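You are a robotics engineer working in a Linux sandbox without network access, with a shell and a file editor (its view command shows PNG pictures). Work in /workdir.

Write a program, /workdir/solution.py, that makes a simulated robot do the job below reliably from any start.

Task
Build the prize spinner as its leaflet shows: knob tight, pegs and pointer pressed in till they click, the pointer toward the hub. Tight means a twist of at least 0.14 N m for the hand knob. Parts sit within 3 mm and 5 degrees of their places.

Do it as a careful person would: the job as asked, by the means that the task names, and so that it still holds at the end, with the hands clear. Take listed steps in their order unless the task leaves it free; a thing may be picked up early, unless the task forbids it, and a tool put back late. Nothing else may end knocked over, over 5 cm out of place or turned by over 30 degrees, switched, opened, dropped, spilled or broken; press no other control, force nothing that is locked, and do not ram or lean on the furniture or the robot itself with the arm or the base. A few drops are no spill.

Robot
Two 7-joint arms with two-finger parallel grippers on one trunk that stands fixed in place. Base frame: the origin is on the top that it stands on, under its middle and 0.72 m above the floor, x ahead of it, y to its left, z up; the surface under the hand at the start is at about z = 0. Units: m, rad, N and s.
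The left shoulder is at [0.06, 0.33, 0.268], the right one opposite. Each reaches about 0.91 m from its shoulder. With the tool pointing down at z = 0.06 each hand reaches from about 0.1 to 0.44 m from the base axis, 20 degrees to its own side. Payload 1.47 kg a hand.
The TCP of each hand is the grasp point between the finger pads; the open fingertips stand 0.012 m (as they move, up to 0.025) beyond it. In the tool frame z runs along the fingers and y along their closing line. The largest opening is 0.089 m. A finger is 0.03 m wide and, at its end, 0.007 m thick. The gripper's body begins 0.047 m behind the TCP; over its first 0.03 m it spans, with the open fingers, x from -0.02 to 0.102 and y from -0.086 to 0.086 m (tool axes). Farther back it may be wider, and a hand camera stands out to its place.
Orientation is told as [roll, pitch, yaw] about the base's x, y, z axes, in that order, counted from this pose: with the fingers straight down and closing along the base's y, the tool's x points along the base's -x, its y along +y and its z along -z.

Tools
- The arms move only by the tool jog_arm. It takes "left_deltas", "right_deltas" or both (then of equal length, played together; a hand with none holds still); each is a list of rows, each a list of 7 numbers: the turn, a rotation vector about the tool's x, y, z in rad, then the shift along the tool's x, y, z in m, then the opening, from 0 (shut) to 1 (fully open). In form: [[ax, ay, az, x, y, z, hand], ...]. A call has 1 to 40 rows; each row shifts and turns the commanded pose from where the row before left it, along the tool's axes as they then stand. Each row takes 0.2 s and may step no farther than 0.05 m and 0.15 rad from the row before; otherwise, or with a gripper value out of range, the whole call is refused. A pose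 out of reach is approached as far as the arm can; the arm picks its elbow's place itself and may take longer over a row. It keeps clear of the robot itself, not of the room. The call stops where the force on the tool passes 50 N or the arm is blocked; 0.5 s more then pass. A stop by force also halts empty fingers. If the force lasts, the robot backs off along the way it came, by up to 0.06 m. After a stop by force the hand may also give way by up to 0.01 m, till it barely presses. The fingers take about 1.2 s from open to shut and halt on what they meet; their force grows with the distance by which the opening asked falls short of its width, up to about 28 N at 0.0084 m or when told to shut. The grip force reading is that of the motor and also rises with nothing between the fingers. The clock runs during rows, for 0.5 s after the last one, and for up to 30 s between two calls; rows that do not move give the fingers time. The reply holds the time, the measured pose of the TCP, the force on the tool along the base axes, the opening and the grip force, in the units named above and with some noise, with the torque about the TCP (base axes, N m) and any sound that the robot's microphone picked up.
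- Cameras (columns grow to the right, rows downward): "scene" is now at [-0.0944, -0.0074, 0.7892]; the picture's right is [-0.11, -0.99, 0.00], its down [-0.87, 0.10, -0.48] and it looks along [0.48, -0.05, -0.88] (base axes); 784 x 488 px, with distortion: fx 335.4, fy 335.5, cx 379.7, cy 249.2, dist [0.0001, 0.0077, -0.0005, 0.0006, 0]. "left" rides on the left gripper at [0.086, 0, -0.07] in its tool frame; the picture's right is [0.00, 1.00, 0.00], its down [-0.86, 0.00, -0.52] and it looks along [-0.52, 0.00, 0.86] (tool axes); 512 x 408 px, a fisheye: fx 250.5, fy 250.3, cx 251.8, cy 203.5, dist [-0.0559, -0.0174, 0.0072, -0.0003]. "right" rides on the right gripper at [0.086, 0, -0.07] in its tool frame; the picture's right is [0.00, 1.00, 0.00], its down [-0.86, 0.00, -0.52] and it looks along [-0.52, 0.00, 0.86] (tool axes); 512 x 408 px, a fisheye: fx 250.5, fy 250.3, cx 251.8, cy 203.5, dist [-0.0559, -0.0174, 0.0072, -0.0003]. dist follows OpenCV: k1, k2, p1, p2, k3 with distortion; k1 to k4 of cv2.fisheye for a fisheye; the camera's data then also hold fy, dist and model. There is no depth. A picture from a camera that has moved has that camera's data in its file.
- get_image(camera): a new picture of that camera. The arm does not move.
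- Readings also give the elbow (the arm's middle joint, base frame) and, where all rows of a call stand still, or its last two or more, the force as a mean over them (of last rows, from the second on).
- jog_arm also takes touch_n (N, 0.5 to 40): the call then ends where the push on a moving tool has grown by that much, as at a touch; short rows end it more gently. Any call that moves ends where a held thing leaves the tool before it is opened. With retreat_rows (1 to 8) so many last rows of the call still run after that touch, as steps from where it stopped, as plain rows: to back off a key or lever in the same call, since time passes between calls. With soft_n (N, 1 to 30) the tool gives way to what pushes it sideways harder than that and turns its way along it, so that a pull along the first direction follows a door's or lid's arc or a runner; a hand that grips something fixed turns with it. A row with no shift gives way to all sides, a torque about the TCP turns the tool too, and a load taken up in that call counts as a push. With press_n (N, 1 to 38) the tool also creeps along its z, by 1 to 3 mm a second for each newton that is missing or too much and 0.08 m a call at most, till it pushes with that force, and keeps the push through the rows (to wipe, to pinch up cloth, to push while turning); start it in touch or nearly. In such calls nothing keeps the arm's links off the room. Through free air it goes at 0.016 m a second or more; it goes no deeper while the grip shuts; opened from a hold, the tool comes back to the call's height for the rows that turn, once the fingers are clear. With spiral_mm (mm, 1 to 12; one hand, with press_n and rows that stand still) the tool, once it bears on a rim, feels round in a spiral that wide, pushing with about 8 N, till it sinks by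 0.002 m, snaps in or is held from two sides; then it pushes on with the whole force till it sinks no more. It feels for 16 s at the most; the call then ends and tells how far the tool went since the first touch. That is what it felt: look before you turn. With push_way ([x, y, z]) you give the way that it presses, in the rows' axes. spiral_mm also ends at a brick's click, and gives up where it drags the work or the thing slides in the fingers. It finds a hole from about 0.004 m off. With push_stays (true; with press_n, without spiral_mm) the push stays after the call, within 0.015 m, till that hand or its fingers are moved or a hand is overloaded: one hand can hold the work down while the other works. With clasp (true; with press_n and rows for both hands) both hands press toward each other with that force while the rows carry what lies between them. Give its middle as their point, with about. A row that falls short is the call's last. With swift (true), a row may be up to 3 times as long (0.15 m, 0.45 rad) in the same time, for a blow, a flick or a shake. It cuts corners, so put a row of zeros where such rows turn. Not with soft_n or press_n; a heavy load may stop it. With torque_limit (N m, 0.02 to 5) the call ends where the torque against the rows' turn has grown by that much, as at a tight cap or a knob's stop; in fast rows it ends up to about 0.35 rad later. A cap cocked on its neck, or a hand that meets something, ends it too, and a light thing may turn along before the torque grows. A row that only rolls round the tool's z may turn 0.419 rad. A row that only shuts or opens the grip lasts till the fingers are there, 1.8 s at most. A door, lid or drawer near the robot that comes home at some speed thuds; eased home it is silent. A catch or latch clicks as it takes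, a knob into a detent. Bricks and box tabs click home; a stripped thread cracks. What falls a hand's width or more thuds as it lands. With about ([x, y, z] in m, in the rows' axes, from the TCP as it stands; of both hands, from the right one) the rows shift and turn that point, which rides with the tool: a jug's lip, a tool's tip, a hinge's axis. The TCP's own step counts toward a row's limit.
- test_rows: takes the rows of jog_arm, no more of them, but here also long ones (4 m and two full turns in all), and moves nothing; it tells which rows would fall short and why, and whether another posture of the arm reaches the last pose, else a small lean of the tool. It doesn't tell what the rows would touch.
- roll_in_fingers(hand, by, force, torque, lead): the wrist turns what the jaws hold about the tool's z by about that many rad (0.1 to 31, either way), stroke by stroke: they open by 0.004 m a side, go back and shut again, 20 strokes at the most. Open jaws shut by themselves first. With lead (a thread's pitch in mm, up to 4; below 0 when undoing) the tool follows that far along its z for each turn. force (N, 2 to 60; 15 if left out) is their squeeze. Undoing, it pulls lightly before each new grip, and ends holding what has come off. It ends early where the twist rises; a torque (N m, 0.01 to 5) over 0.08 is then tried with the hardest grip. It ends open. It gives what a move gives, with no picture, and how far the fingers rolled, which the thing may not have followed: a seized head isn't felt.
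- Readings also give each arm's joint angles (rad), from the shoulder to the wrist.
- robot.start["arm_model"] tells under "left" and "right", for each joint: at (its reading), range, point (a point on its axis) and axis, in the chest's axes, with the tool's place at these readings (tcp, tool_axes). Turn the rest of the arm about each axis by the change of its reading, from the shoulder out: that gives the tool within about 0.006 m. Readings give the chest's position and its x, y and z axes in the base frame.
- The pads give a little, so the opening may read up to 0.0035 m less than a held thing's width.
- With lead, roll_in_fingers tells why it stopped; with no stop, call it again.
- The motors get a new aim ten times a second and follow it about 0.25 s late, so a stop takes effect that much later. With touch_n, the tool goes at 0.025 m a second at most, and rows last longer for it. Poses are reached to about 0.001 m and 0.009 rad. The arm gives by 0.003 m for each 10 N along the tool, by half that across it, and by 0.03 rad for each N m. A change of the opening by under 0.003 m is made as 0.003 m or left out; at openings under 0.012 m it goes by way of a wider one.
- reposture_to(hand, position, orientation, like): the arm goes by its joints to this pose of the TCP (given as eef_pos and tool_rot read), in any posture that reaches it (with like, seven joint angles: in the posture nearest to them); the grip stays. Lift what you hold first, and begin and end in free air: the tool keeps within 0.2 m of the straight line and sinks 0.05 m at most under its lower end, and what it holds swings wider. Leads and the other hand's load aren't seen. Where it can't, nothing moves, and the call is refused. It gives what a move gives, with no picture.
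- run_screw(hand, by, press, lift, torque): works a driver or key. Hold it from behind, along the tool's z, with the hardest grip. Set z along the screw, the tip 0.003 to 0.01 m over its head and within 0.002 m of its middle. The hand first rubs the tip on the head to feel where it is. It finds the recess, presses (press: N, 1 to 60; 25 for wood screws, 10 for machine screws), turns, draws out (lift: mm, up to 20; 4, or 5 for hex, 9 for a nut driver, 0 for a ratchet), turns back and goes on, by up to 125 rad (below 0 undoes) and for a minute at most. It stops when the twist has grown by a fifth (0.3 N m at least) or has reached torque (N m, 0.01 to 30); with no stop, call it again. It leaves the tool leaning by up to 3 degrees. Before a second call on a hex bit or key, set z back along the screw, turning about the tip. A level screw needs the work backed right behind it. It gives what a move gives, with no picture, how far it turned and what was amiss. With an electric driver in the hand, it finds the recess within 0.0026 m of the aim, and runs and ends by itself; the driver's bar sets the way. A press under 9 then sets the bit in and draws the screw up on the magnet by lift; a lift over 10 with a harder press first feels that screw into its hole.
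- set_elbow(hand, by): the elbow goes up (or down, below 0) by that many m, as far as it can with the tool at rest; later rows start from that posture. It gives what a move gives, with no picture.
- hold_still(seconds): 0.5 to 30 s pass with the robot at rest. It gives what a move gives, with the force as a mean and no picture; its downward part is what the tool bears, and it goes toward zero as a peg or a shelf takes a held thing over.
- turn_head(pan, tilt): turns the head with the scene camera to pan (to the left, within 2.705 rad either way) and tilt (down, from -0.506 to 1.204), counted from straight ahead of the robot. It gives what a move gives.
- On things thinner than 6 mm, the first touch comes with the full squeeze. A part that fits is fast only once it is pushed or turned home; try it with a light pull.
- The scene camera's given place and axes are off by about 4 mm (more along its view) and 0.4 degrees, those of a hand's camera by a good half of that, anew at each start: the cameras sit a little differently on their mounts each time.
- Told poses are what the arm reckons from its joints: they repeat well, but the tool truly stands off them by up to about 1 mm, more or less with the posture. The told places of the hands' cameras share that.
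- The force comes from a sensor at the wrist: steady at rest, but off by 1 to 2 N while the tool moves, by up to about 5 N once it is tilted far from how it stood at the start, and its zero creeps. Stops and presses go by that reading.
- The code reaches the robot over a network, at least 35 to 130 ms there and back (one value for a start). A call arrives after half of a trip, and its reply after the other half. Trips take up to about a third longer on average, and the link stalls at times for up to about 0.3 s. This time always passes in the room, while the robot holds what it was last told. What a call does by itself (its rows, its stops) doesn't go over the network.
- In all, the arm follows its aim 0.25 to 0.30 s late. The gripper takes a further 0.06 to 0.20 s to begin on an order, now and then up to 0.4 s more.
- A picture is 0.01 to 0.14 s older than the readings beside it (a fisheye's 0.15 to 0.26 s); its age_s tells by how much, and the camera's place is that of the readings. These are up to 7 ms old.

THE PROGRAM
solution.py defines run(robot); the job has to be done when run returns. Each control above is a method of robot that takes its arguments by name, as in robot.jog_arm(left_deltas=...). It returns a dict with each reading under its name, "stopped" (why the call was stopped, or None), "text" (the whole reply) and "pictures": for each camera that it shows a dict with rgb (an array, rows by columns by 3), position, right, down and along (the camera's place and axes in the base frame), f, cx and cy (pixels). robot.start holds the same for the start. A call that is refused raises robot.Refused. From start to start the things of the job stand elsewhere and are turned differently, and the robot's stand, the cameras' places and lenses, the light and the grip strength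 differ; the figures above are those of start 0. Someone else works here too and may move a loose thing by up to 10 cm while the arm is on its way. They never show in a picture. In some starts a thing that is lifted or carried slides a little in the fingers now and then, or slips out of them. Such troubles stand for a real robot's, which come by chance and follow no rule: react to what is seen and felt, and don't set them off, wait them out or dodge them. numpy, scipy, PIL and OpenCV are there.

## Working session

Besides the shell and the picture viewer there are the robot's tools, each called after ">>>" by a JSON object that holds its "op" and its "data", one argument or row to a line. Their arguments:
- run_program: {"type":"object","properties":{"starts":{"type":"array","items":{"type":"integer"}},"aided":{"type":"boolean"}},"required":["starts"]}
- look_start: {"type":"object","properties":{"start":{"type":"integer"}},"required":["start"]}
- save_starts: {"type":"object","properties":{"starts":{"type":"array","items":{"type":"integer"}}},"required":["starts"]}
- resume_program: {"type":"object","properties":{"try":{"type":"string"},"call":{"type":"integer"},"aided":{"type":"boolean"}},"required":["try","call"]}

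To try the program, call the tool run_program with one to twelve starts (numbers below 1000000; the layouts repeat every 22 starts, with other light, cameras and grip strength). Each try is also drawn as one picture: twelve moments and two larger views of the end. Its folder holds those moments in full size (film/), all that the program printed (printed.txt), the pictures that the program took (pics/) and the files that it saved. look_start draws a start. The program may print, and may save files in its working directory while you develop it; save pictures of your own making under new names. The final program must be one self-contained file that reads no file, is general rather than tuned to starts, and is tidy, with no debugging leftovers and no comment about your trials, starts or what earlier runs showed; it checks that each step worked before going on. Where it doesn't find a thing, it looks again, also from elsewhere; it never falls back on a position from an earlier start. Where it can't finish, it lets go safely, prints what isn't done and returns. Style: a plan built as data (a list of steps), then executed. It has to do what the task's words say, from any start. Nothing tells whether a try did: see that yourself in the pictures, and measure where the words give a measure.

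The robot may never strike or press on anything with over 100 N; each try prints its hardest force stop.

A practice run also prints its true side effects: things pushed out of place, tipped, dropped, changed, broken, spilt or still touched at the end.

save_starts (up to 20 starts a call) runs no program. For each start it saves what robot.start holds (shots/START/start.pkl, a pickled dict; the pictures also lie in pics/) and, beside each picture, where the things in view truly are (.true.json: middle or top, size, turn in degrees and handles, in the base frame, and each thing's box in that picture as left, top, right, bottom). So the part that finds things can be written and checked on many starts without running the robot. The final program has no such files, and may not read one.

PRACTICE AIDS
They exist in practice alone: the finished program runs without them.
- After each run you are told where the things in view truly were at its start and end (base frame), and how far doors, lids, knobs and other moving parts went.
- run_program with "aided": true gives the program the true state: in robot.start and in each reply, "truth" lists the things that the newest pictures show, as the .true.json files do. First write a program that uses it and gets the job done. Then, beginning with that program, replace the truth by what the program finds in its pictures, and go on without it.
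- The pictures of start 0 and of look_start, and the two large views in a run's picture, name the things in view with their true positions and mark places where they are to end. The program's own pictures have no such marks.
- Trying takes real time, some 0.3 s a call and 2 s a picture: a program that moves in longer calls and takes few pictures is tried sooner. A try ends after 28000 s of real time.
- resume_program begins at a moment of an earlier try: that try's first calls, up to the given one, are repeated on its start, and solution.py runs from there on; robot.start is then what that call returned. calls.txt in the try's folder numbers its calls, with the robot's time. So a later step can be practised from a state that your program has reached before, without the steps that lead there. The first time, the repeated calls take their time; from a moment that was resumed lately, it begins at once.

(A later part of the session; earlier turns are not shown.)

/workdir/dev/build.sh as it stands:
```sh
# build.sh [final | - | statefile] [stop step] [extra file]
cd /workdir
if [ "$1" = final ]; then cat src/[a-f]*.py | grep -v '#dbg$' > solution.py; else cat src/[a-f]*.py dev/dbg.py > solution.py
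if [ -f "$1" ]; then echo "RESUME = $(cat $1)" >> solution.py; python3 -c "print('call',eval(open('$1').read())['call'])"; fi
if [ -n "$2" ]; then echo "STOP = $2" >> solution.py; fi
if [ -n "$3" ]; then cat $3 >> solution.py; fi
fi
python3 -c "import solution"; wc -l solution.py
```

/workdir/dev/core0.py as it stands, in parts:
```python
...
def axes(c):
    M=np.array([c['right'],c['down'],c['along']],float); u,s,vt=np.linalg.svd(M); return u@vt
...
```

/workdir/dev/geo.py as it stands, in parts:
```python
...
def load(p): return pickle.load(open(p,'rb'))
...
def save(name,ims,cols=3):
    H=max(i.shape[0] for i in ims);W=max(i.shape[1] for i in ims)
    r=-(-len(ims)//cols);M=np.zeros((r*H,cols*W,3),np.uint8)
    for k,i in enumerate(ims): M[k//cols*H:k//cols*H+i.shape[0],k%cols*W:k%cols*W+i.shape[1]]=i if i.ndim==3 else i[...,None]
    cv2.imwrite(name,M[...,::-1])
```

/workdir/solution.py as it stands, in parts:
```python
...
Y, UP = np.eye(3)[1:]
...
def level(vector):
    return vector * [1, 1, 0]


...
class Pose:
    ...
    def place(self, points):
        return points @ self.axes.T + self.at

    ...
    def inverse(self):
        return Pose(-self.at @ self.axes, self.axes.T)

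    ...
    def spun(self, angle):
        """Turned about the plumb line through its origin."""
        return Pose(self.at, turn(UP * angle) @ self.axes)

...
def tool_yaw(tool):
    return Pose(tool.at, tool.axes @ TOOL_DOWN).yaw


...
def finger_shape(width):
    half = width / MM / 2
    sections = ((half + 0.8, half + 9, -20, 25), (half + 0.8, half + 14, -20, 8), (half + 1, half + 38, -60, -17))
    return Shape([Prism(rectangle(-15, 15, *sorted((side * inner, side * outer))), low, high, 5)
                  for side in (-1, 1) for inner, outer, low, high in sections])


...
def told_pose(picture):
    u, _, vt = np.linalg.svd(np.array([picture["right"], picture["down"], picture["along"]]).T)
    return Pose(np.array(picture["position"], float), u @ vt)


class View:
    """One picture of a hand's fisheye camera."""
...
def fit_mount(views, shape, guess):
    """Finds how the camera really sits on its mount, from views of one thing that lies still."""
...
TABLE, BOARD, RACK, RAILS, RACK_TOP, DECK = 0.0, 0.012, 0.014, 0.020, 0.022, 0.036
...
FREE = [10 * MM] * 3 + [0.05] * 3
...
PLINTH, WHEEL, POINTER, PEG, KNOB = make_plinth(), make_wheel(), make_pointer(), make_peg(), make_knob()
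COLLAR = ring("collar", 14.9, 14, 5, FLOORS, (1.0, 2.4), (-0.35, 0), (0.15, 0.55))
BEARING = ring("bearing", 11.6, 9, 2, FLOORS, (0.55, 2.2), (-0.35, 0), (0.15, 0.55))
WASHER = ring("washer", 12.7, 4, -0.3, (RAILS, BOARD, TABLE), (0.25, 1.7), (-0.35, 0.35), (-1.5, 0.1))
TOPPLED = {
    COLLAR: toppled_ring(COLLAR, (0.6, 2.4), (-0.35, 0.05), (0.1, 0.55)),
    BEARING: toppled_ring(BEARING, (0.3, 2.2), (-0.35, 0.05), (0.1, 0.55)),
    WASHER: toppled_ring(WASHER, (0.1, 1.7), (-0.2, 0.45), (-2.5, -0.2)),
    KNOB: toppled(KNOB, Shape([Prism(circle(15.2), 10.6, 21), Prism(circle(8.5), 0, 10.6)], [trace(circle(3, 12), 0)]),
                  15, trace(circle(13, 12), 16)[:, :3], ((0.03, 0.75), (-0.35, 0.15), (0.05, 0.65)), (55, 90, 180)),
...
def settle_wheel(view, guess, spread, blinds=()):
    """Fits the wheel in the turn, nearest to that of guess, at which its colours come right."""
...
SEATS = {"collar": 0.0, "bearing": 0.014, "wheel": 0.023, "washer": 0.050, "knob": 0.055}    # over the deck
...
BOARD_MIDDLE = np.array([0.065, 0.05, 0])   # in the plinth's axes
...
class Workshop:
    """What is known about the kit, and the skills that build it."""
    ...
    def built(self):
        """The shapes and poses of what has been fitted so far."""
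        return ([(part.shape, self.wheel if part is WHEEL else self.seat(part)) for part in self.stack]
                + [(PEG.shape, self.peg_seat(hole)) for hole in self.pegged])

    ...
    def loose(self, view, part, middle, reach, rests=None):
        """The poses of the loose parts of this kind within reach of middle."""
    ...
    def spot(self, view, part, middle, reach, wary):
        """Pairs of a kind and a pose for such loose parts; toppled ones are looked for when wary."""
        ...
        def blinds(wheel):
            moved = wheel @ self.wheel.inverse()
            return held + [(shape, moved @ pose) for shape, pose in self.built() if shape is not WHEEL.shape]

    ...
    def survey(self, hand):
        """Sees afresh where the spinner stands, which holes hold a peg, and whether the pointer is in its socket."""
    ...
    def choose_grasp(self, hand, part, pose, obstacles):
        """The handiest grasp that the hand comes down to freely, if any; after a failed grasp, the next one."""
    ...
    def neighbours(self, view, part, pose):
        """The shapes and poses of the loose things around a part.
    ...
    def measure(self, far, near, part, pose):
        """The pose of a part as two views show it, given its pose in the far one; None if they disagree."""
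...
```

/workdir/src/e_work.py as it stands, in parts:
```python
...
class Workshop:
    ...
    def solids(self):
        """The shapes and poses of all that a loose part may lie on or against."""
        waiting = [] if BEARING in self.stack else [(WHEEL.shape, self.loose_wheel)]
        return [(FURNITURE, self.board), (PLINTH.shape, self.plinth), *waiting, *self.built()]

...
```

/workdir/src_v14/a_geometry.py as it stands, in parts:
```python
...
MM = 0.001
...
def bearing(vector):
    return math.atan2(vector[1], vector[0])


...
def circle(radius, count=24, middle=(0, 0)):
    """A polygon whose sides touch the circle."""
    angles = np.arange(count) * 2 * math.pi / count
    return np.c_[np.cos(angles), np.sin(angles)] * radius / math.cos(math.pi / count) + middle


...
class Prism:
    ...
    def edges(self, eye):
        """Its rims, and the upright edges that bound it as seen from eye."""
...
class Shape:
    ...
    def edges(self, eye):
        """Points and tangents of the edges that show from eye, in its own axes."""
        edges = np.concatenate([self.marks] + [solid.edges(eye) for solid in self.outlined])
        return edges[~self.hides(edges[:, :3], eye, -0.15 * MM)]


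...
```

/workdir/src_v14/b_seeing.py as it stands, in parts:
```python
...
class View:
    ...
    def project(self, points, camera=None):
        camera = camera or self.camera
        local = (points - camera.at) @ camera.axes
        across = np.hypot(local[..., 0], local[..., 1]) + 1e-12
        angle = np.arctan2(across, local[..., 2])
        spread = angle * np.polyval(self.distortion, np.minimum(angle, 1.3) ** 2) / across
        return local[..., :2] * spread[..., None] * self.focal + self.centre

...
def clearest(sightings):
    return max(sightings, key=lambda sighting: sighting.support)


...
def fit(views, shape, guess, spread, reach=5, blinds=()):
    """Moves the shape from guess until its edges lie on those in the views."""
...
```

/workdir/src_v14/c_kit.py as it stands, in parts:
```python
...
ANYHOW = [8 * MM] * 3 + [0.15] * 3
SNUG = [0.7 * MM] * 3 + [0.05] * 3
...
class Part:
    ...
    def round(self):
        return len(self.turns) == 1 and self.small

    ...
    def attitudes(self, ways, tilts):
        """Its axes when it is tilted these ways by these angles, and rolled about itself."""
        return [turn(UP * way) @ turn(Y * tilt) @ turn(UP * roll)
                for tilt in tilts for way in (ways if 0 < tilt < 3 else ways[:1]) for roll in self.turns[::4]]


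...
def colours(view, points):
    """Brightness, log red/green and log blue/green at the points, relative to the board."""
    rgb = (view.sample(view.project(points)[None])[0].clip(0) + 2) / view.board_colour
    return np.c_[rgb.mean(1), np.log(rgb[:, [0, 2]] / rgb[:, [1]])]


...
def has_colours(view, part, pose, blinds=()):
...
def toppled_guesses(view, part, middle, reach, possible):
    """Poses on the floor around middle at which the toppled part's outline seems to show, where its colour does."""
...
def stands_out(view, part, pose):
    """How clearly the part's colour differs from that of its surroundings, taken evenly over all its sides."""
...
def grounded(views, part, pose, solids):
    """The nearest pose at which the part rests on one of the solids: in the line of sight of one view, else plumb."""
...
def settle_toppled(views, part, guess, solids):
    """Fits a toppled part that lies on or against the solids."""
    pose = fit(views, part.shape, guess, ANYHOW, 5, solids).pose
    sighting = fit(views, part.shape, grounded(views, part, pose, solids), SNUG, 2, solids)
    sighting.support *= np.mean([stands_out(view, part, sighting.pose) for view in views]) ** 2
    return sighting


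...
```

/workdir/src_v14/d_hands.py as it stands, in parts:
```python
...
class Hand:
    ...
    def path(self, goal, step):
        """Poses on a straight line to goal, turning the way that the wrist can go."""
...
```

View /workdir/dev/v1091a.png

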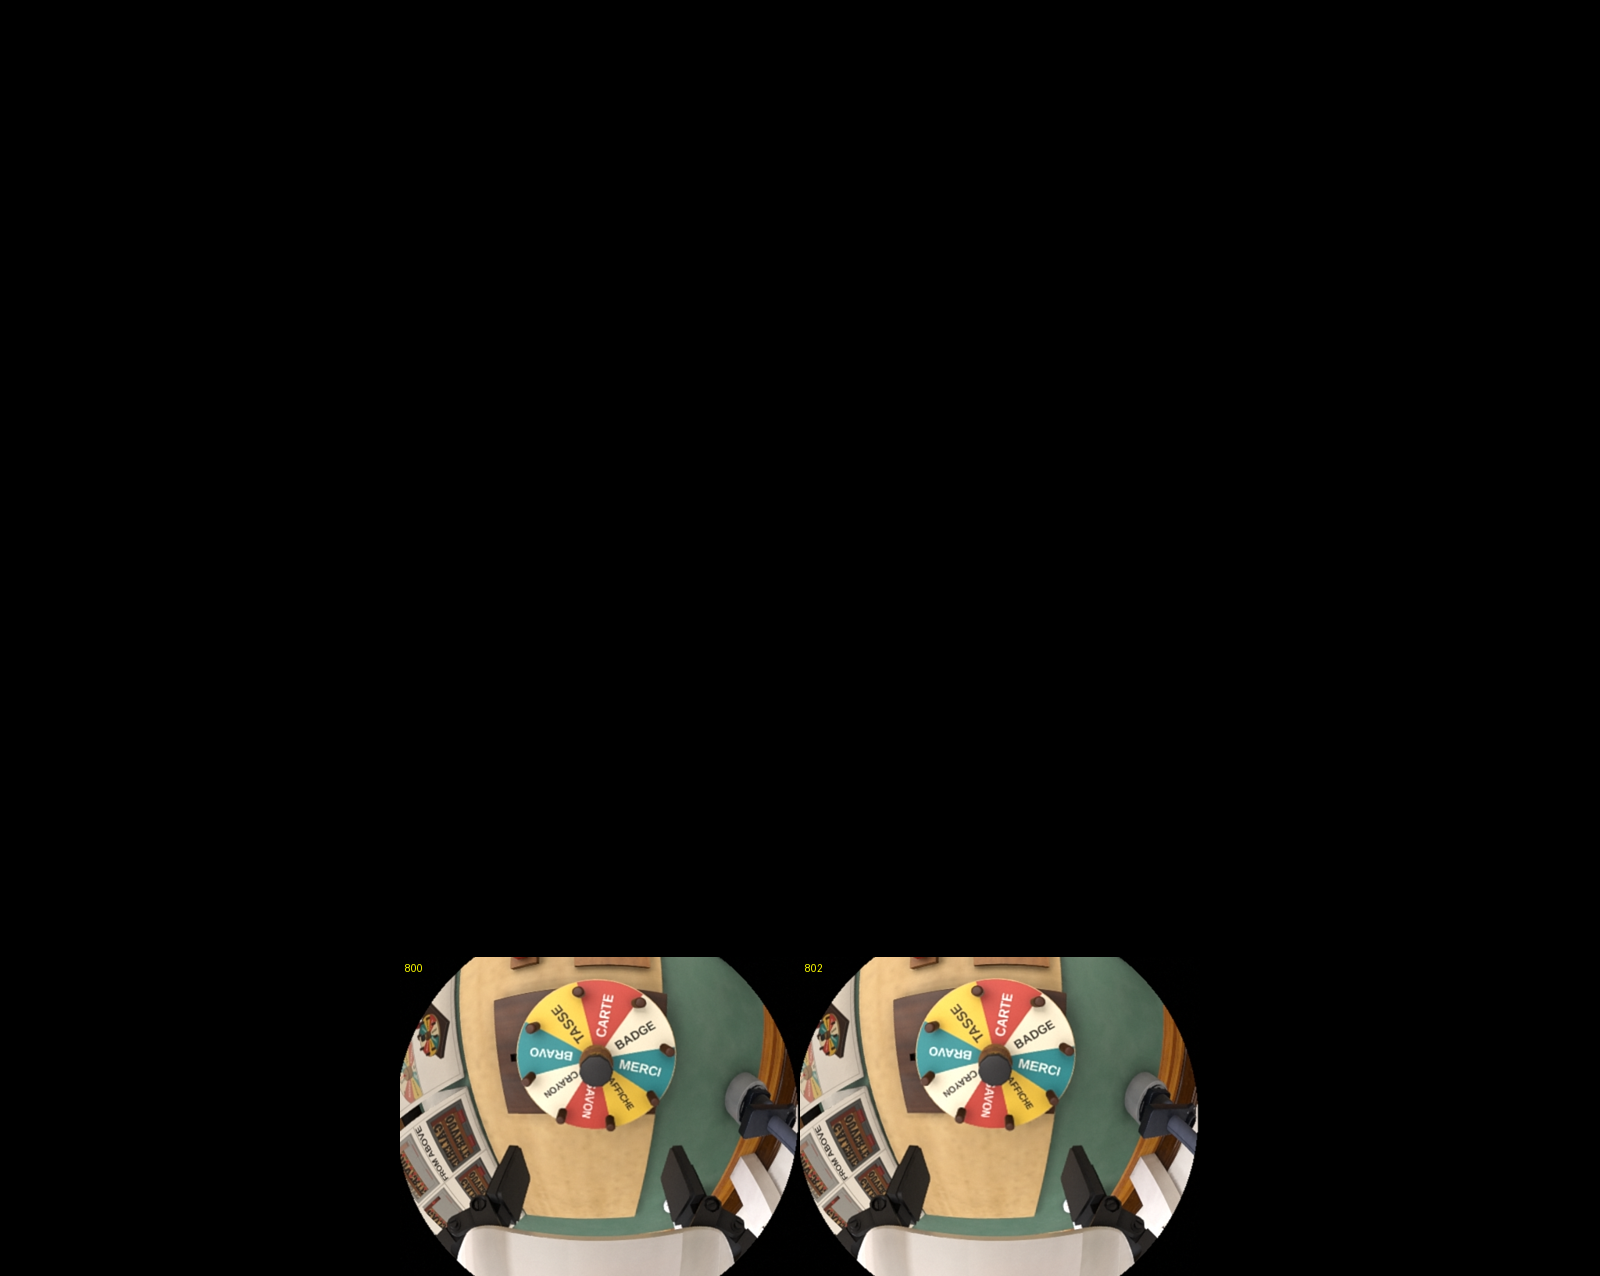

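```bash
cd /workdir && ls runs/093_start1091/pics | grep png | sed 's/_right.png//' | grep -v left | sort -n | tr '\n' ' '; python3 - <<'E'
from PIL import Image, ImageDraw
import glob,os
fs=sorted(glob.glob('runs/093_start1091/pics/*_right.png'),key=lambda f:int(os.path.basename(f).split('_')[0]))
fs=[f for f in fs if int(os.path.basename(f).split('_')[0])>802][:20]
W,H=320,255
im=Image.new('RGB',(W*5,H*4))
for i,f in enumerate(fs):
    p=Image.open(f).convert('RGB').resize((W,H)); ImageDraw.Draw(p).text((5,5),os.path.basename(f)[:4],fill='yellow')
    im.paste(p,((i%5)*W,(i//5)*H))
im.save('dev/v1091a.png')
E
```

```text
000 000_scene.png 130 132 134 136 139 141 147 153 157 171 174 176 182 187 192 224 226 228 234 239 243 264 266 272 277 282 284 287 292 299 305 308 310 321 323 325 330 336 340 349 360 372 418 424 427 429 434 439 443 452 474 476 482 487 491 499 521 523 528 533 537 545 567 569 574 579 584 591 612 614 616 618 624 629 633 640 647 669 671 673 675 677 679 681 683 685 687 690 692 697 706 719 725 731 744 749 754 759 768 788 790 800 802 805 812 814 816 821 827 832 834 837 842 844 848 854 857 859 863 868 870 872 874 878 880 883 885 890 893 895 897 899 904 906 908 910 912 914 917 919 922 924 926 928 930 934 937 939 941 945 947 949 951 957 960 962 967 970 972 974 976 979 981 983 985 987 992 995 998 1000 1003 1008 1011 1013 1016 1018 1020 1022 1024 1026 1029 1034 1037 1039 1044 1047 1049 1051 1053 1056 1058 1062 1066 1068 1070 1075 1078 1081 1083 1085 1091 1094 1096 1098 1102 1106 1108 1110 1112 1114 1117 1119 1121 1126 1129 1131 1136 1139 1141 1143 1145 1147 1150 1155 1158 1161 1163 1165 1167 1169 1173 1175 1179 1181 1183 1188 1191 1196 1199 1204 1207 1209 1211 1214 1216 1218 1220 1225 1229 1231 1233 1235 1237 1239 1242 1247 1250 1254 1256 1258 1263 1266 1271 1274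 1276 1278 1283 1286 1289 1291 1293 1295 1297 1299 1302 1304 1306 1308 1312 1316 1318 1320 1325 1329 1331 1333 1335 1339 1341 1343 1348 1351 1356 1359 1361 1364 1369 1372 1377 1380 1382 1384 1386 1390 1392 1394 1396 1399 
```

View /workdir/dev/v1091a.png

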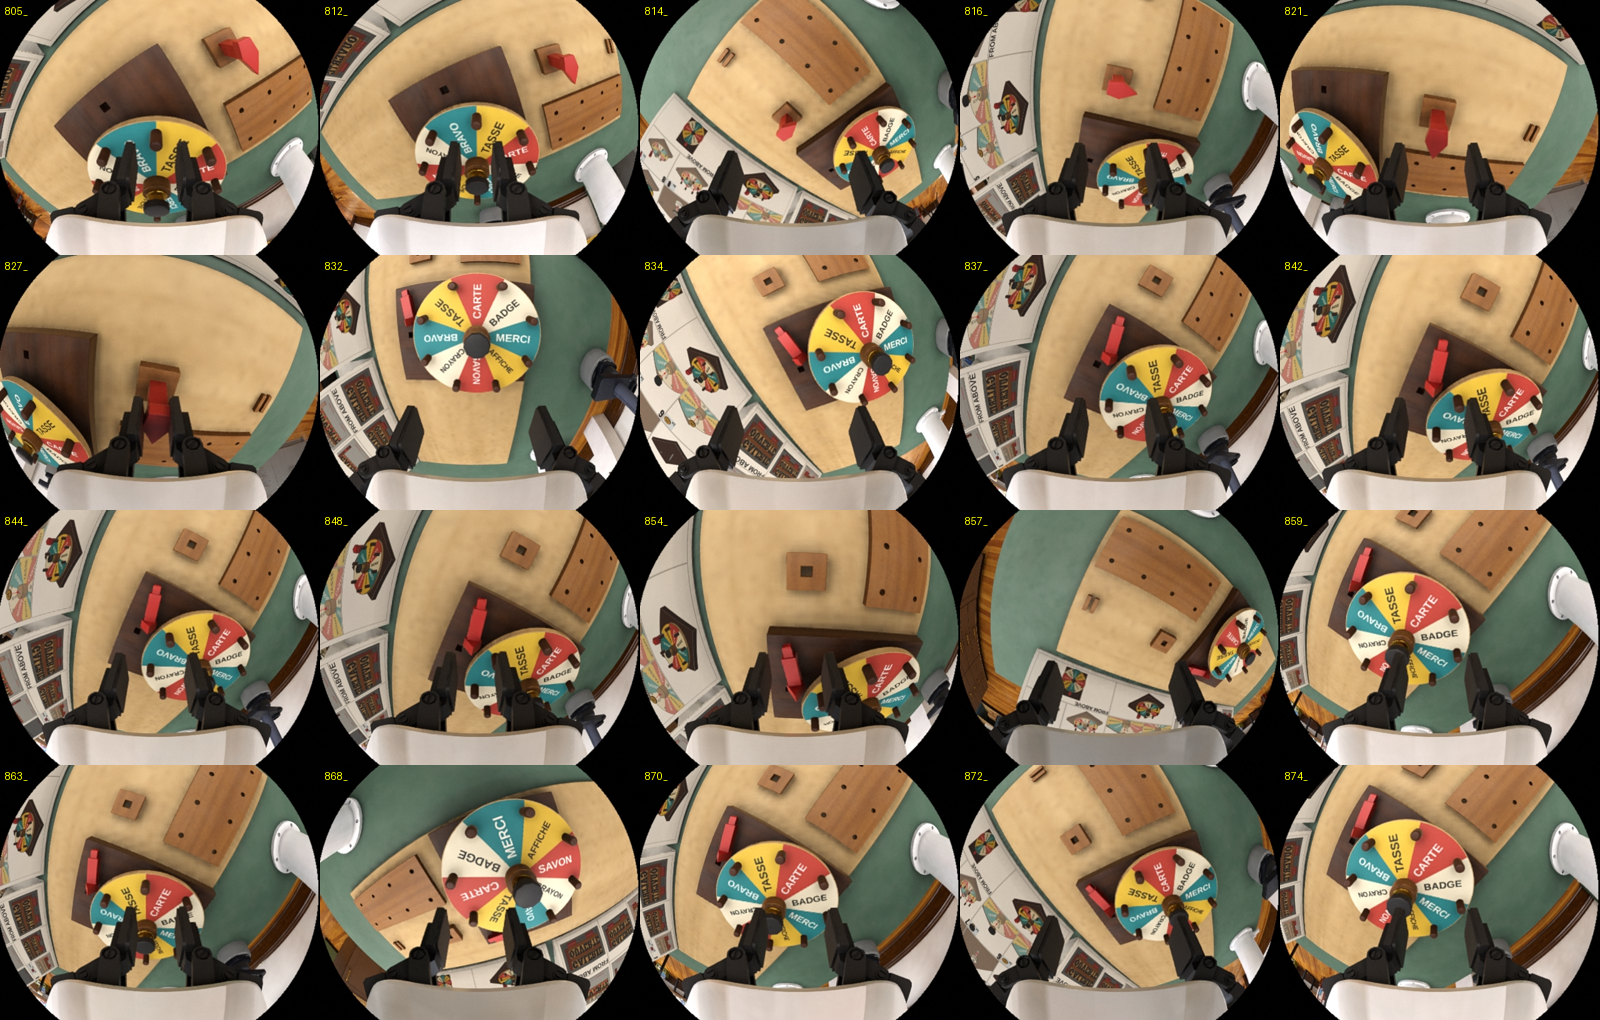

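```bash
cd /workdir && cat runs/093_start1091/pics/837_right.json; echo; sh dev/build.sh; cp solution.py dev/cur.py; cp final_v15.py solution.py
cat > dev/t_1091.py <<'E'
import sys, json; sys.path.insert(0,'/workdir/dev')
from cur import *
from PIL import Image
D='/workdir/runs/093_start1091/pics/'
CAM=Pose(np.array([0.086,0,-0.07]), np.array([[0,1,0],[-0.856,0,-0.517],[-0.517,0,0.856]]).T)
def view(n,mount=np.zeros(6),width=0.04):
    p=json.load(open(f'{D}{n}_right.json')); p['rgb']=np.array(Image.open(f'{D}{n}_right.png').convert('RGB'))
    tool=told_pose(p)@CAM.inverse()
    v=View(p,tool,mount); v.blinds.append((finger_shape(width),tool)); return v
class R:
    start={s+k:v for s in('left','right') for k,v in {'_tool_rot':[0,0,0],'_eef_pos':[.3,0,.2],'_ft_force':[0,0,0],'_wrist_torque':[0,0,0],'_width':.08,'_grip_force':0,'_joint angles':[0]*7}.items()}|{'stopped':None,'text':''}
shop=Workshop(R); hand=shop.hands['right']
w0=Pose(np.array([.293,-.078,.059])).spun(math.radians(-1))
vs=[view(n,width=.088) for n in (130,132,134,136)]
w0=settle_wheel(vs[0],w0,FREE).pose
mount,wheel,miss=fit_mount(vs,WHEEL.shape,w0); print(mount,wheel.at,miss)
shop.wheel=Pose(wheel.at).spun(math.radians(-3)); shop.plinth=Pose(wheel.at-UP*SEATS['wheel']).spun(math.radians(-2))
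shop.board=Pose(level(shop.plinth.place(BOARD_MIDDLE)) + UP * BOARD).spun(shop.plinth.yaw)
shop.stack=[COLLAR,BEARING,WHEEL,WASHER,KNOB]; shop.pegged=set(range(8)); shop.height_error=shop.plinth.at[2]-DECK
hand.mount=mount
shop.overlook=lambda h:None; hand.look=lambda: view(832,mount,.088)
shop.survey(hand)
if __name__=='__main__':
    K=TOPPLED[POINTER]
    v=view(834,mount,.088)
    f=shop.spot(v,POINTER,v.camera.at,.22,True)
    for a,b in ((837,842),(844,848)):
        far,near=view(a,mount,.048),view(b,mount,.04)
        print('tool far',far.tool.at,'near',near.tool.at, np.degrees(tool_yaw(near.tool)))
        for kind in (POINTER,K):
            for pose in shop.loose(far,kind,np.array([.401,-.125,0]),.025)[:2]:
                print(kind.name,pose.at,pose.axes)
                nb=shop.neighbours(far,kind,pose); print('nb',[(p.at) for s,p in nb])
                g=shop.choose_grasp(hand,kind,pose,[(PLINTH.shape,shop.plinth),*shop.built(),*nb]); print('grasp',g and (g[0].at,np.degrees(tool_yaw(g[0])),g[1]))
                m=shop.measure(far,near,kind,pose); print('measured',m and (m.at,m.axes))
                if m:
                    g=shop.choose_grasp(hand,kind,m,[(PLINTH.shape,shop.plinth),*shop.built(),*nb]); print('grasp',g and (g[0].at,np.degrees(tool_yaw(g[0])),g[1]))
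E
time python3 dev/t_1091.py
```

```text
{"position": [0.4229, -0.1835, 0.2515], "right": [-0.9, -0.4361, 0.0012], "down": [-0.373, 0.7713, 0.5157], "along": [-0.2258, 0.4637, -0.8567], "f": 250.5, "cx": 251.8, "cy": 203.5, "fy": 250.3, "dist": [-0.0559, -0.0174, 0.0072, -0.0003], "model": "fisheye", "age_s": 0.212}
2082 solution.py
[ 0.0012  0.0014 -0.0025 -0.0023  0.0004  0.0042] [ 0.2925 -0.077   0.0601] 0.15567371396844046
   follow [294.0802 -76.0895  60.0689] yaw -3.08 tilt 0.01 sup 0.93 120
   survey 0 True 0.47 0.92
   survey 1 True 0.40 0.90
   survey 2 True 0.55 0.90
   survey 3 True 0.41 0.97
   survey 4 True 0.31 0.96
   survey 5 True 0.40 1.00
   survey 6 True 0.45 1.00
   survey 7 True 0.28 1.00
   plinth yaw -3.28
    found toppled pointer [(407.3, -160.4, 42.4, 0.71, 65), (404.5, -121.0, 47.2, 0.55, 94)]
tool far [ 0.3854 -0.1062  0.1814] near [ 0.4003 -0.1261  0.1468] 111.92554796158639
tool far [ 0.3914 -0.1255  0.1809] near [ 0.4006 -0.1316  0.1469] 112.45981521790246
    found pointer [(400.9, -131.4, 37.1, 0.45)]
pointer [ 0.4009 -0.1314  0.0371] [[ 0.1863  0.9825  0.    ]
 [-0.9825  0.1863  0.    ]
 [ 0.      0.      1.    ]]
nb []
   grasp: 7 free 0
grasp (array([ 0.4009, -0.1314,  0.1083]), np.float64(112.19723131615956), 0.048)
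measured None
real	1m0.867s
user	1m0.670s
sys	0m0.261s
```

```bash
cd /workdir && cat > dev/t_1091b.py <<'E'
import sys; sys.path.insert(0,'/workdir/dev')
from t_1091 import *
K=TOPPLED[POINTER]
ns=(834,837,842,848,854,863)
vs=[view(n,mount,.045) for n in ns]
c=[]
for ax in K.attitudes(np.radians([80,90,100]),K.tilts):
    s=fit(vs[:5],K.shape,Pose(np.array([.401,-.132,.05])-ax@K.middle,ax),ANYHOW,12,shop.solids()); c.append(s)
b=clearest(c); print(b.support,b.pose.at,b.pose.axes,np.degrees(b.pose.tilt))
pickle.dump((b.pose.at,b.pose.axes),open('/workdir/dev/p1091.pkl','wb'))
pts=b.pose.place(K.shape.rims); print('lowest',np.sort(pts[:,2])[:5],shop.plinth.at)
tiles=[]
for v in vs:
    s=settle_toppled([v],K,b.pose,shop.solids()); f=fit([v],K.shape,b.pose,SNUG,2,shop.solids())
    print('sup',round(s.support,2),round(f.support,2),f.count,'stands',round(stands_out(v,K,b.pose),2),has_colours(v,K,b.pose,shop.solids()), colours(v,b.pose.place(K.swatches[0][0])).round(2).tolist()[::3])
    cx,cy=v.project(b.pose.place(K.middle)).round().astype(int); Z=4
    im=cv2.resize(v.image[max(cy-60,0):cy+60,cx-60:cx+60].astype(np.uint8),None,fx=Z,fy=Z,interpolation=cv2.INTER_CUBIC)
    im=cv2.copyMakeBorder(im,0,120*Z-im.shape[0],0,0,cv2.BORDER_CONSTANT)
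    e=K.shape.edges(b.pose.inverse().place(v.camera.at))
    for x,y in v.project(b.pose.place(e[:,:3])): cv2.circle(im,(int((x-cx+60.5)*Z),int((y-max(cy-60,0)+.5)*Z)),1,(0,255,0),-1)
    tiles.append(im)
Image.fromarray(np.vstack([np.hstack(tiles[:3]),np.hstack(tiles[3:])])).save('/workdir/dev/v1091b.png')
E
time python3 dev/t_1091b.py | tail -14; sed -n 95,205p src/a_geometry.py
```

```text
   survey 5 True 0.40 1.00
   survey 6 True 0.45 1.00
   survey 7 True 0.28 1.00
   plinth yaw -3.28
0.7609475255012512 [ 0.4063 -0.1635  0.0428] [[-0.0212 -0.9859 -0.1659]
 [ 0.1235 -0.1673  0.9781]
 [-0.9921  0.0002  0.1253]] 82.80044069408888
lowest [0.0366 0.0366 0.0366 0.0366 0.0366] [ 0.2941 -0.0761  0.0371]
sup 0.76 0.73 154 stands 1.0 True [[0.8100000023841858, 0.5600000023841858, 0.30000001192092896], [0.7400000095367432, 0.6700000166893005, 0.28999999165534973], [0.6000000238418579, 0.8799999952316284, 0.27000001072883606], [0.27000001072883606, 1.25, 0.05999999865889549]]
sup 0.85 0.85 154 stands 1.0 True [[0.7099999785423279, 0.7300000190734863, 0.2800000011920929], [0.6600000262260437, 0.8500000238418579, 0.28999999165534973], [0.6100000143051147, 0.9200000166893005, 0.25999999046325684], [0.5, 1.059999942779541, 0.17000000178813934]]
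sup 0.88 0.88 153 stands 1.0 True [[0.6100000143051147, 0.9100000262260437, 0.25999999046325684], [0.5799999833106995, 0.9800000190734863, 0.25], [0.550000011920929, 1.0, 0.25999999046325684], [0.2800000011920929, 1.5499999523162842, 0.07000000029802322]]
sup 0.82 0.83 160 stands 1.0 True [[0.5699999928474426, 0.9900000095367432, 0.23999999463558197], [0.5699999928474426, 1.0, 0.25999999046325684], [0.5299999713897705, 1.0499999523162842, 0.28999999165534973], [0.25999999046325684, 1.5800000429153442, 0.05000000074505806]]
sup 0.74 0.75 161 stands 1.0 True [[0.6000000238418579, 0.7699999809265137, 0.28999999165534973], [0.5899999737739563, 0.7699999809265137, 0.3100000023841858], [0.5899999737739563, 0.75, 0.28999999165534973], [0.23999999463558197, 1.399999976158142, 0.25999999046325684]]
sup 0.75 0.77 153 stands 1.0 True [[0.7200000286102295, 0.7099999785423279, 0.28999999165534973], [0.699999988079071, 0.7599999904632568, 0.28999999165534973], [0.6800000071525574, 0.7699999809265137, 0.30000001192092896], [0.2800000011920929, 1.2799999713897705, 0.10999999940395355]]
        """Shifted by change[:3] and turned by change[3:] along its own axes."""
        return self @ Pose(change[:3], turn(change[3:]))

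    @property
    def yaw(self):
        return bearing((swing(self.axes[:, 2], UP) @ self.axes)[:, 0])

    @property
    def tilt(self):
        return math.acos(np.clip(self.axes[2, 2], -1, 1))


def tool_yaw(tool):
    return Pose(tool.at, tool.axes @ TOOL_DOWN).yaw


# -------------------------------------------------------------------- shapes

def circle(radius, count=24, middle=(0, 0)):
    """A polygon whose sides touch the circle."""
    angles = np.arange(count) * 2 * math.pi / count
    return np.c_[np.cos(angles), np.sin(angles)] * radius / math.cos(math.pi / count) + middle


def rectangle(x0, x1, y0, y1):
    return np.array([[x0, y0], [x1, y0], [x1, y1], [x0, y1]], float)


def trace(corners, z, spacing=3.0, closed=True):
    """Points and tangents (rows of six) along a level polygon given in mm."""
    corners = np.c_[corners, np.full(len(corners), z)]
    ends = np.roll(corners, -1, 0) if closed else corners[1:]
    rows = []
    for a, b in zip(corners, ends):
        count = max(1, round(np.linalg.norm(b - a) / spacing))
        rows += [np.r_[(a + (b - a) * (i + 0.5) / count) * MM, unit(b - a)] for i in range(count)]
    return np.array(rows)


class Prism:
    """An upright convex solid; its corners (anticlockwise) and heights are in mm."""

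    def __init__(self, corners, low, high, spacing=3.0, domed=False):
        self.top, self.bottom = trace(corners, high, spacing), trace(corners, low, spacing)
        self.domed = domed
        self.corners = np.c_[corners, np.zeros(len(corners))] * MM
        self.sides = unit(np.cross(np.roll(self.corners, -1, 0) - self.corners, UP))
        self.normals = np.r_[self.sides, [UP, -UP]]
        self.limits = np.r_[(self.sides * self.corners).sum(1), high * MM, -low * MM]
        count = max(1, round((high - low) / spacing))
        self.heights = (low + (high - low) * (np.arange(count) + 0.5) / count) * MM

    def edges(self, eye):
        """Its rims, and the upright edges that bound it as seen from eye."""
        facing = ((eye - self.corners) * self.sides).sum(1) > 0
        uprights = [np.r_[corner + UP * z, UP]
                    for corner in self.corners[facing != np.roll(facing, 1)] for z in self.heights]
        top = self.top
        if self.domed:
            top = top[((eye - top[:, :3]) * np.cross(top[:, 3:], UP)).sum(1) < 0]
        return np.r_[top, self.bottom, np.reshape(uprights, (-1, 6))]

    def hides(self, points, eye, margin):
        outside = points @ self.normals.T - self.limits - margin
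        rate = (eye - points) @ self.normals.T + 1e-12
        crossing = -outside / rate
        enters = np.where(rate < 0, crossing, 0).max(1)
        leaves = np.where(rate > 0, crossing, 1).min(1)
        return np.maximum(enters, 0) < np.minimum(leaves, 1)


class Shape:
    """Solids, and marks (rims of holes, printed lines) on their upper faces."""

    def __init__(self, solids, marks=(), plain=()):
        self.solids = list(solids) + list(plain)
        self.outlined = solids
        self.marks = np.concatenate([np.zeros((0, 6)), *marks])

    @cached_property
    def rims(self):
        """Points that reach as far as its solids do."""
        return np.concatenate([rim[:, :3] for solid in self.solids for rim in (solid.top, solid.bottom)])

    def holds(self, points, margin):
        return np.any([(points @ solid.normals.T < solid.limits + margin).all(-1) for solid in self.solids], axis=0)

    def hides(self, points, eye, margin):
        hidden = np.zeros(len(points), bool)
        for solid in self.solids:
            hidden |= solid.hides(points, eye, margin)
        return hidden

    def edges(self, eye):
        """Points and tangents of the edges that show from eye, in its own axes."""
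        edges = np.concatenate([self.marks] + [solid.edges(eye) for solid in self.outlined])
        return edges[~self.hides(edges[:, :3], eye, -0.15 * MM)]


def finger_shape(width):
    half = width / MM / 2
    sections = ((half + 0.8, half + 9, -20, 25), (half + 0.8, half + 14, -20, 8), (half + 1, half + 38, -60, -17))
    return Shape([Prism(rectangle(-15, 15, *sorted((side * inner, side * outer))), low, high, 5)
                  for side in (-1, 1) for inner, outer, low, high in sections])


def hand_points(width):
    """Points all over the hand's underside, in the tool's axes."""
    body = [[x, y, -47] for x in range(-20, 103, 10) for y in range(-85, 86, 10) if x <= 20 or abs(y) <= 35]
    return np.concatenate([solid.top[:, :3] for solid in finger_shape(width).solids] + [np.array(body) * MM])

real	0m10.146s
user	0m10.276s
sys	0m0.048s
```

View /workdir/dev/v1091b.png

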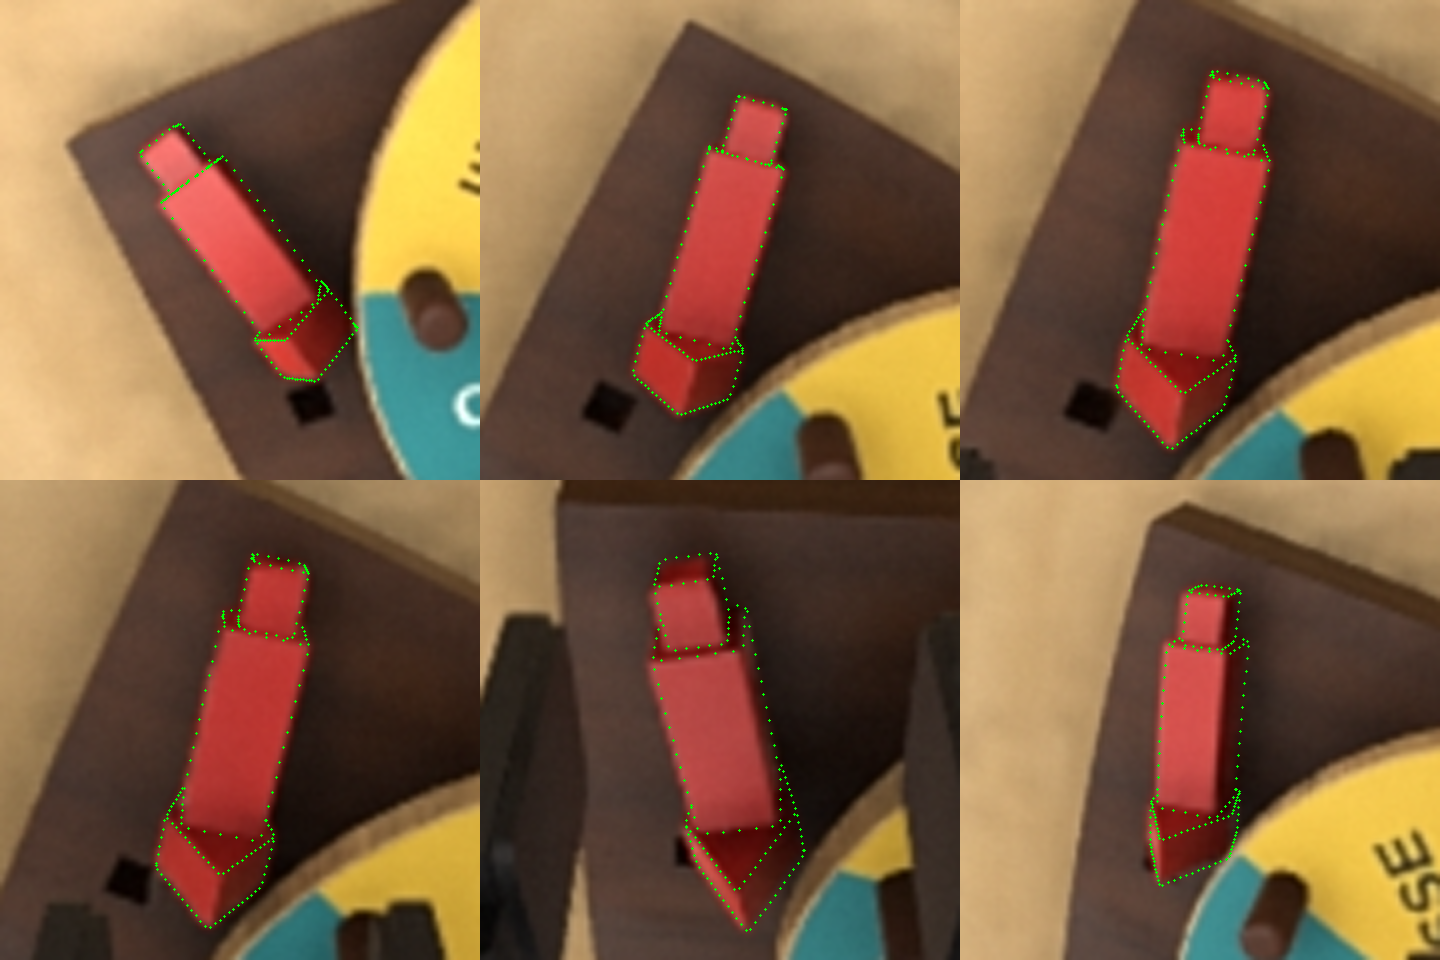

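```bash
cd /workdir && cat > dev/t_1091c.py <<'E'
import sys; sys.path.insert(0,'/workdir/dev')
from t_1091 import *
K=TOPPLED[POINTER]
P=Pose(*pickle.load(open('/workdir/dev/p1091.pkl','rb')))
print('grasp at true pose', shop.choose_grasp(hand,K,P,[(PLINTH.shape,shop.plinth),*shop.built()]))
for n in (837,844,842):
    v=view(n,mount,.048)
    mid=level(P.place(K.middle))+UP*shop.plinth.at[2]
    print(n)
    for g in toppled_guesses(v,K,mid,.025,lambda p:True):
        p=grounded([v],K,g,shop.solids()); ok=has_colours(v,K,p,shop.solids())
        s=settle_toppled([v],K,p,shop.solids())
        print('  ',(g.place(K.middle)/MM).round(),'way %.0f tilt %.0f'%(np.degrees(bearing(g.axes[:,2])),np.degrees(g.tilt)),'x',g.axes[:,0].round(1),'gr',(p.place(K.middle)/MM).round(),ok,round(s.support,2))
E
time python3 dev/t_1091c.py | tail -32
```

```text
   survey 6 True 0.45 1.00
   survey 7 True 0.28 1.00
   plinth yaw -3.28
   grasp: 0 free 0
grasp at true pose None
837
   [ 396. -164.   55.] way 0 tilt 88 x [-0.  -0.6  0.8] gr [ 396. -164.   54.] False 0.29
   [ 377. -163.   60.] way 15 tilt 88 x [-0. -0.  1.] gr [ 377. -163.   59.] False 0.34
   [ 374. -147.   50.] way 15 tilt 88 x [-0.1  0.3 -0.9] gr [ 374. -147.   49.] False 0.38
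   [ 398. -140.   49.] way -90 tilt 88 x [ 0.9 -0.  -0.5] gr [ 398. -140.   48.] True 0.38
   [ 401. -117.   55.] way 90 tilt 68 x [-0.3  0.4 -0.9] gr [ 401. -117.   54.] True 0.35
   [ 381. -139.   49.] way -90 tilt 88 x [ 0.9 -0.  -0.5] gr [ 381. -139.   48.] False 0.34
   [ 373. -140.   50.] way 15 tilt 88 x [-0.1  0.3 -0.9] gr [ 373. -140.   49.] False 0.43
   [ 413. -103.   49.] way 180 tilt 88 x [-0.   0.9 -0.5] gr [ 413. -103.   48.] True 0.2
844
   [ 395. -167.   55.] way 0 tilt 88 x [-0.  -0.6  0.8] gr [ 395. -167.   54.] False 0.41
   [ 390. -137.   55.] way 150 tilt 68 x [-0.1 -0.7  0.7] gr [ 393. -144.   75.] True 0.22
   [ 377. -159.   50.] way 15 tilt 88 x [ 0.1 -0.3 -0.9] gr [ 377. -159.   49.] False 0.45
   [ 412. -120.   48.] way 180 tilt 88 x [ 0.  -1.   0.2] gr [ 412. -120.   47.] False 0.45
   [ 413. -115.   48.] way 180 tilt 88 x [ 0.  -1.   0.2] gr [ 413. -115.   47.] False 0.4
   [ 372. -137.   50.] way 15 tilt 88 x [-0.1  0.3 -0.9] gr [ 372. -137.   49.] False 0.47
   [ 377. -164.   60.] way 15 tilt 88 x [-0. -0.  1.] gr [ 377. -164.   59.] False 0.41
   [ 399. -134.   55.] way 105 tilt 68 x [ 0.2  0.4 -0.9] gr [ 399. -135.   57.] True 0.47
842
   [ 377. -160.   50.] way 15 tilt 88 x [ 0.1 -0.3 -0.9] gr [ 377. -160.   49.] False 0.41
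   [ 398. -168.   55.] way 0 tilt 88 x [-0.  -0.6  0.8] gr [ 398. -168.   54.] False 0.37
   [ 372. -137.   50.] way 15 tilt 88 x [-0.1  0.3 -0.9] gr [ 372. -137.   49.] False 0.44
   [ 400. -118.   55.] way -75 tilt 68 x [-0.2 -0.4 -0.9] gr [ 400. -118.   54.] True 0.32
   [ 402. -132.   55.] way -75 tilt 68 x [-0.2 -0.4 -0.9] gr [ 402. -132.   54.] True 0.32
   [ 372. -146.   49.] way 15 tilt 88 x [ 0.2 -0.8 -0.5] gr [ 372. -146.   48.] False 0.25
   [ 375. -152.   55.] way 15 tilt 88 x [-0.2  0.6  0.8] gr [ 375. -152.   54.] False 0.3
   [ 398. -159.   49.] way 0 tilt 88 x [ 0.   0.9 -0.5] gr [ 398. -159.   48.] False 0.32
real	0m6.412s
user	0m6.539s
sys	0m0.052s
```

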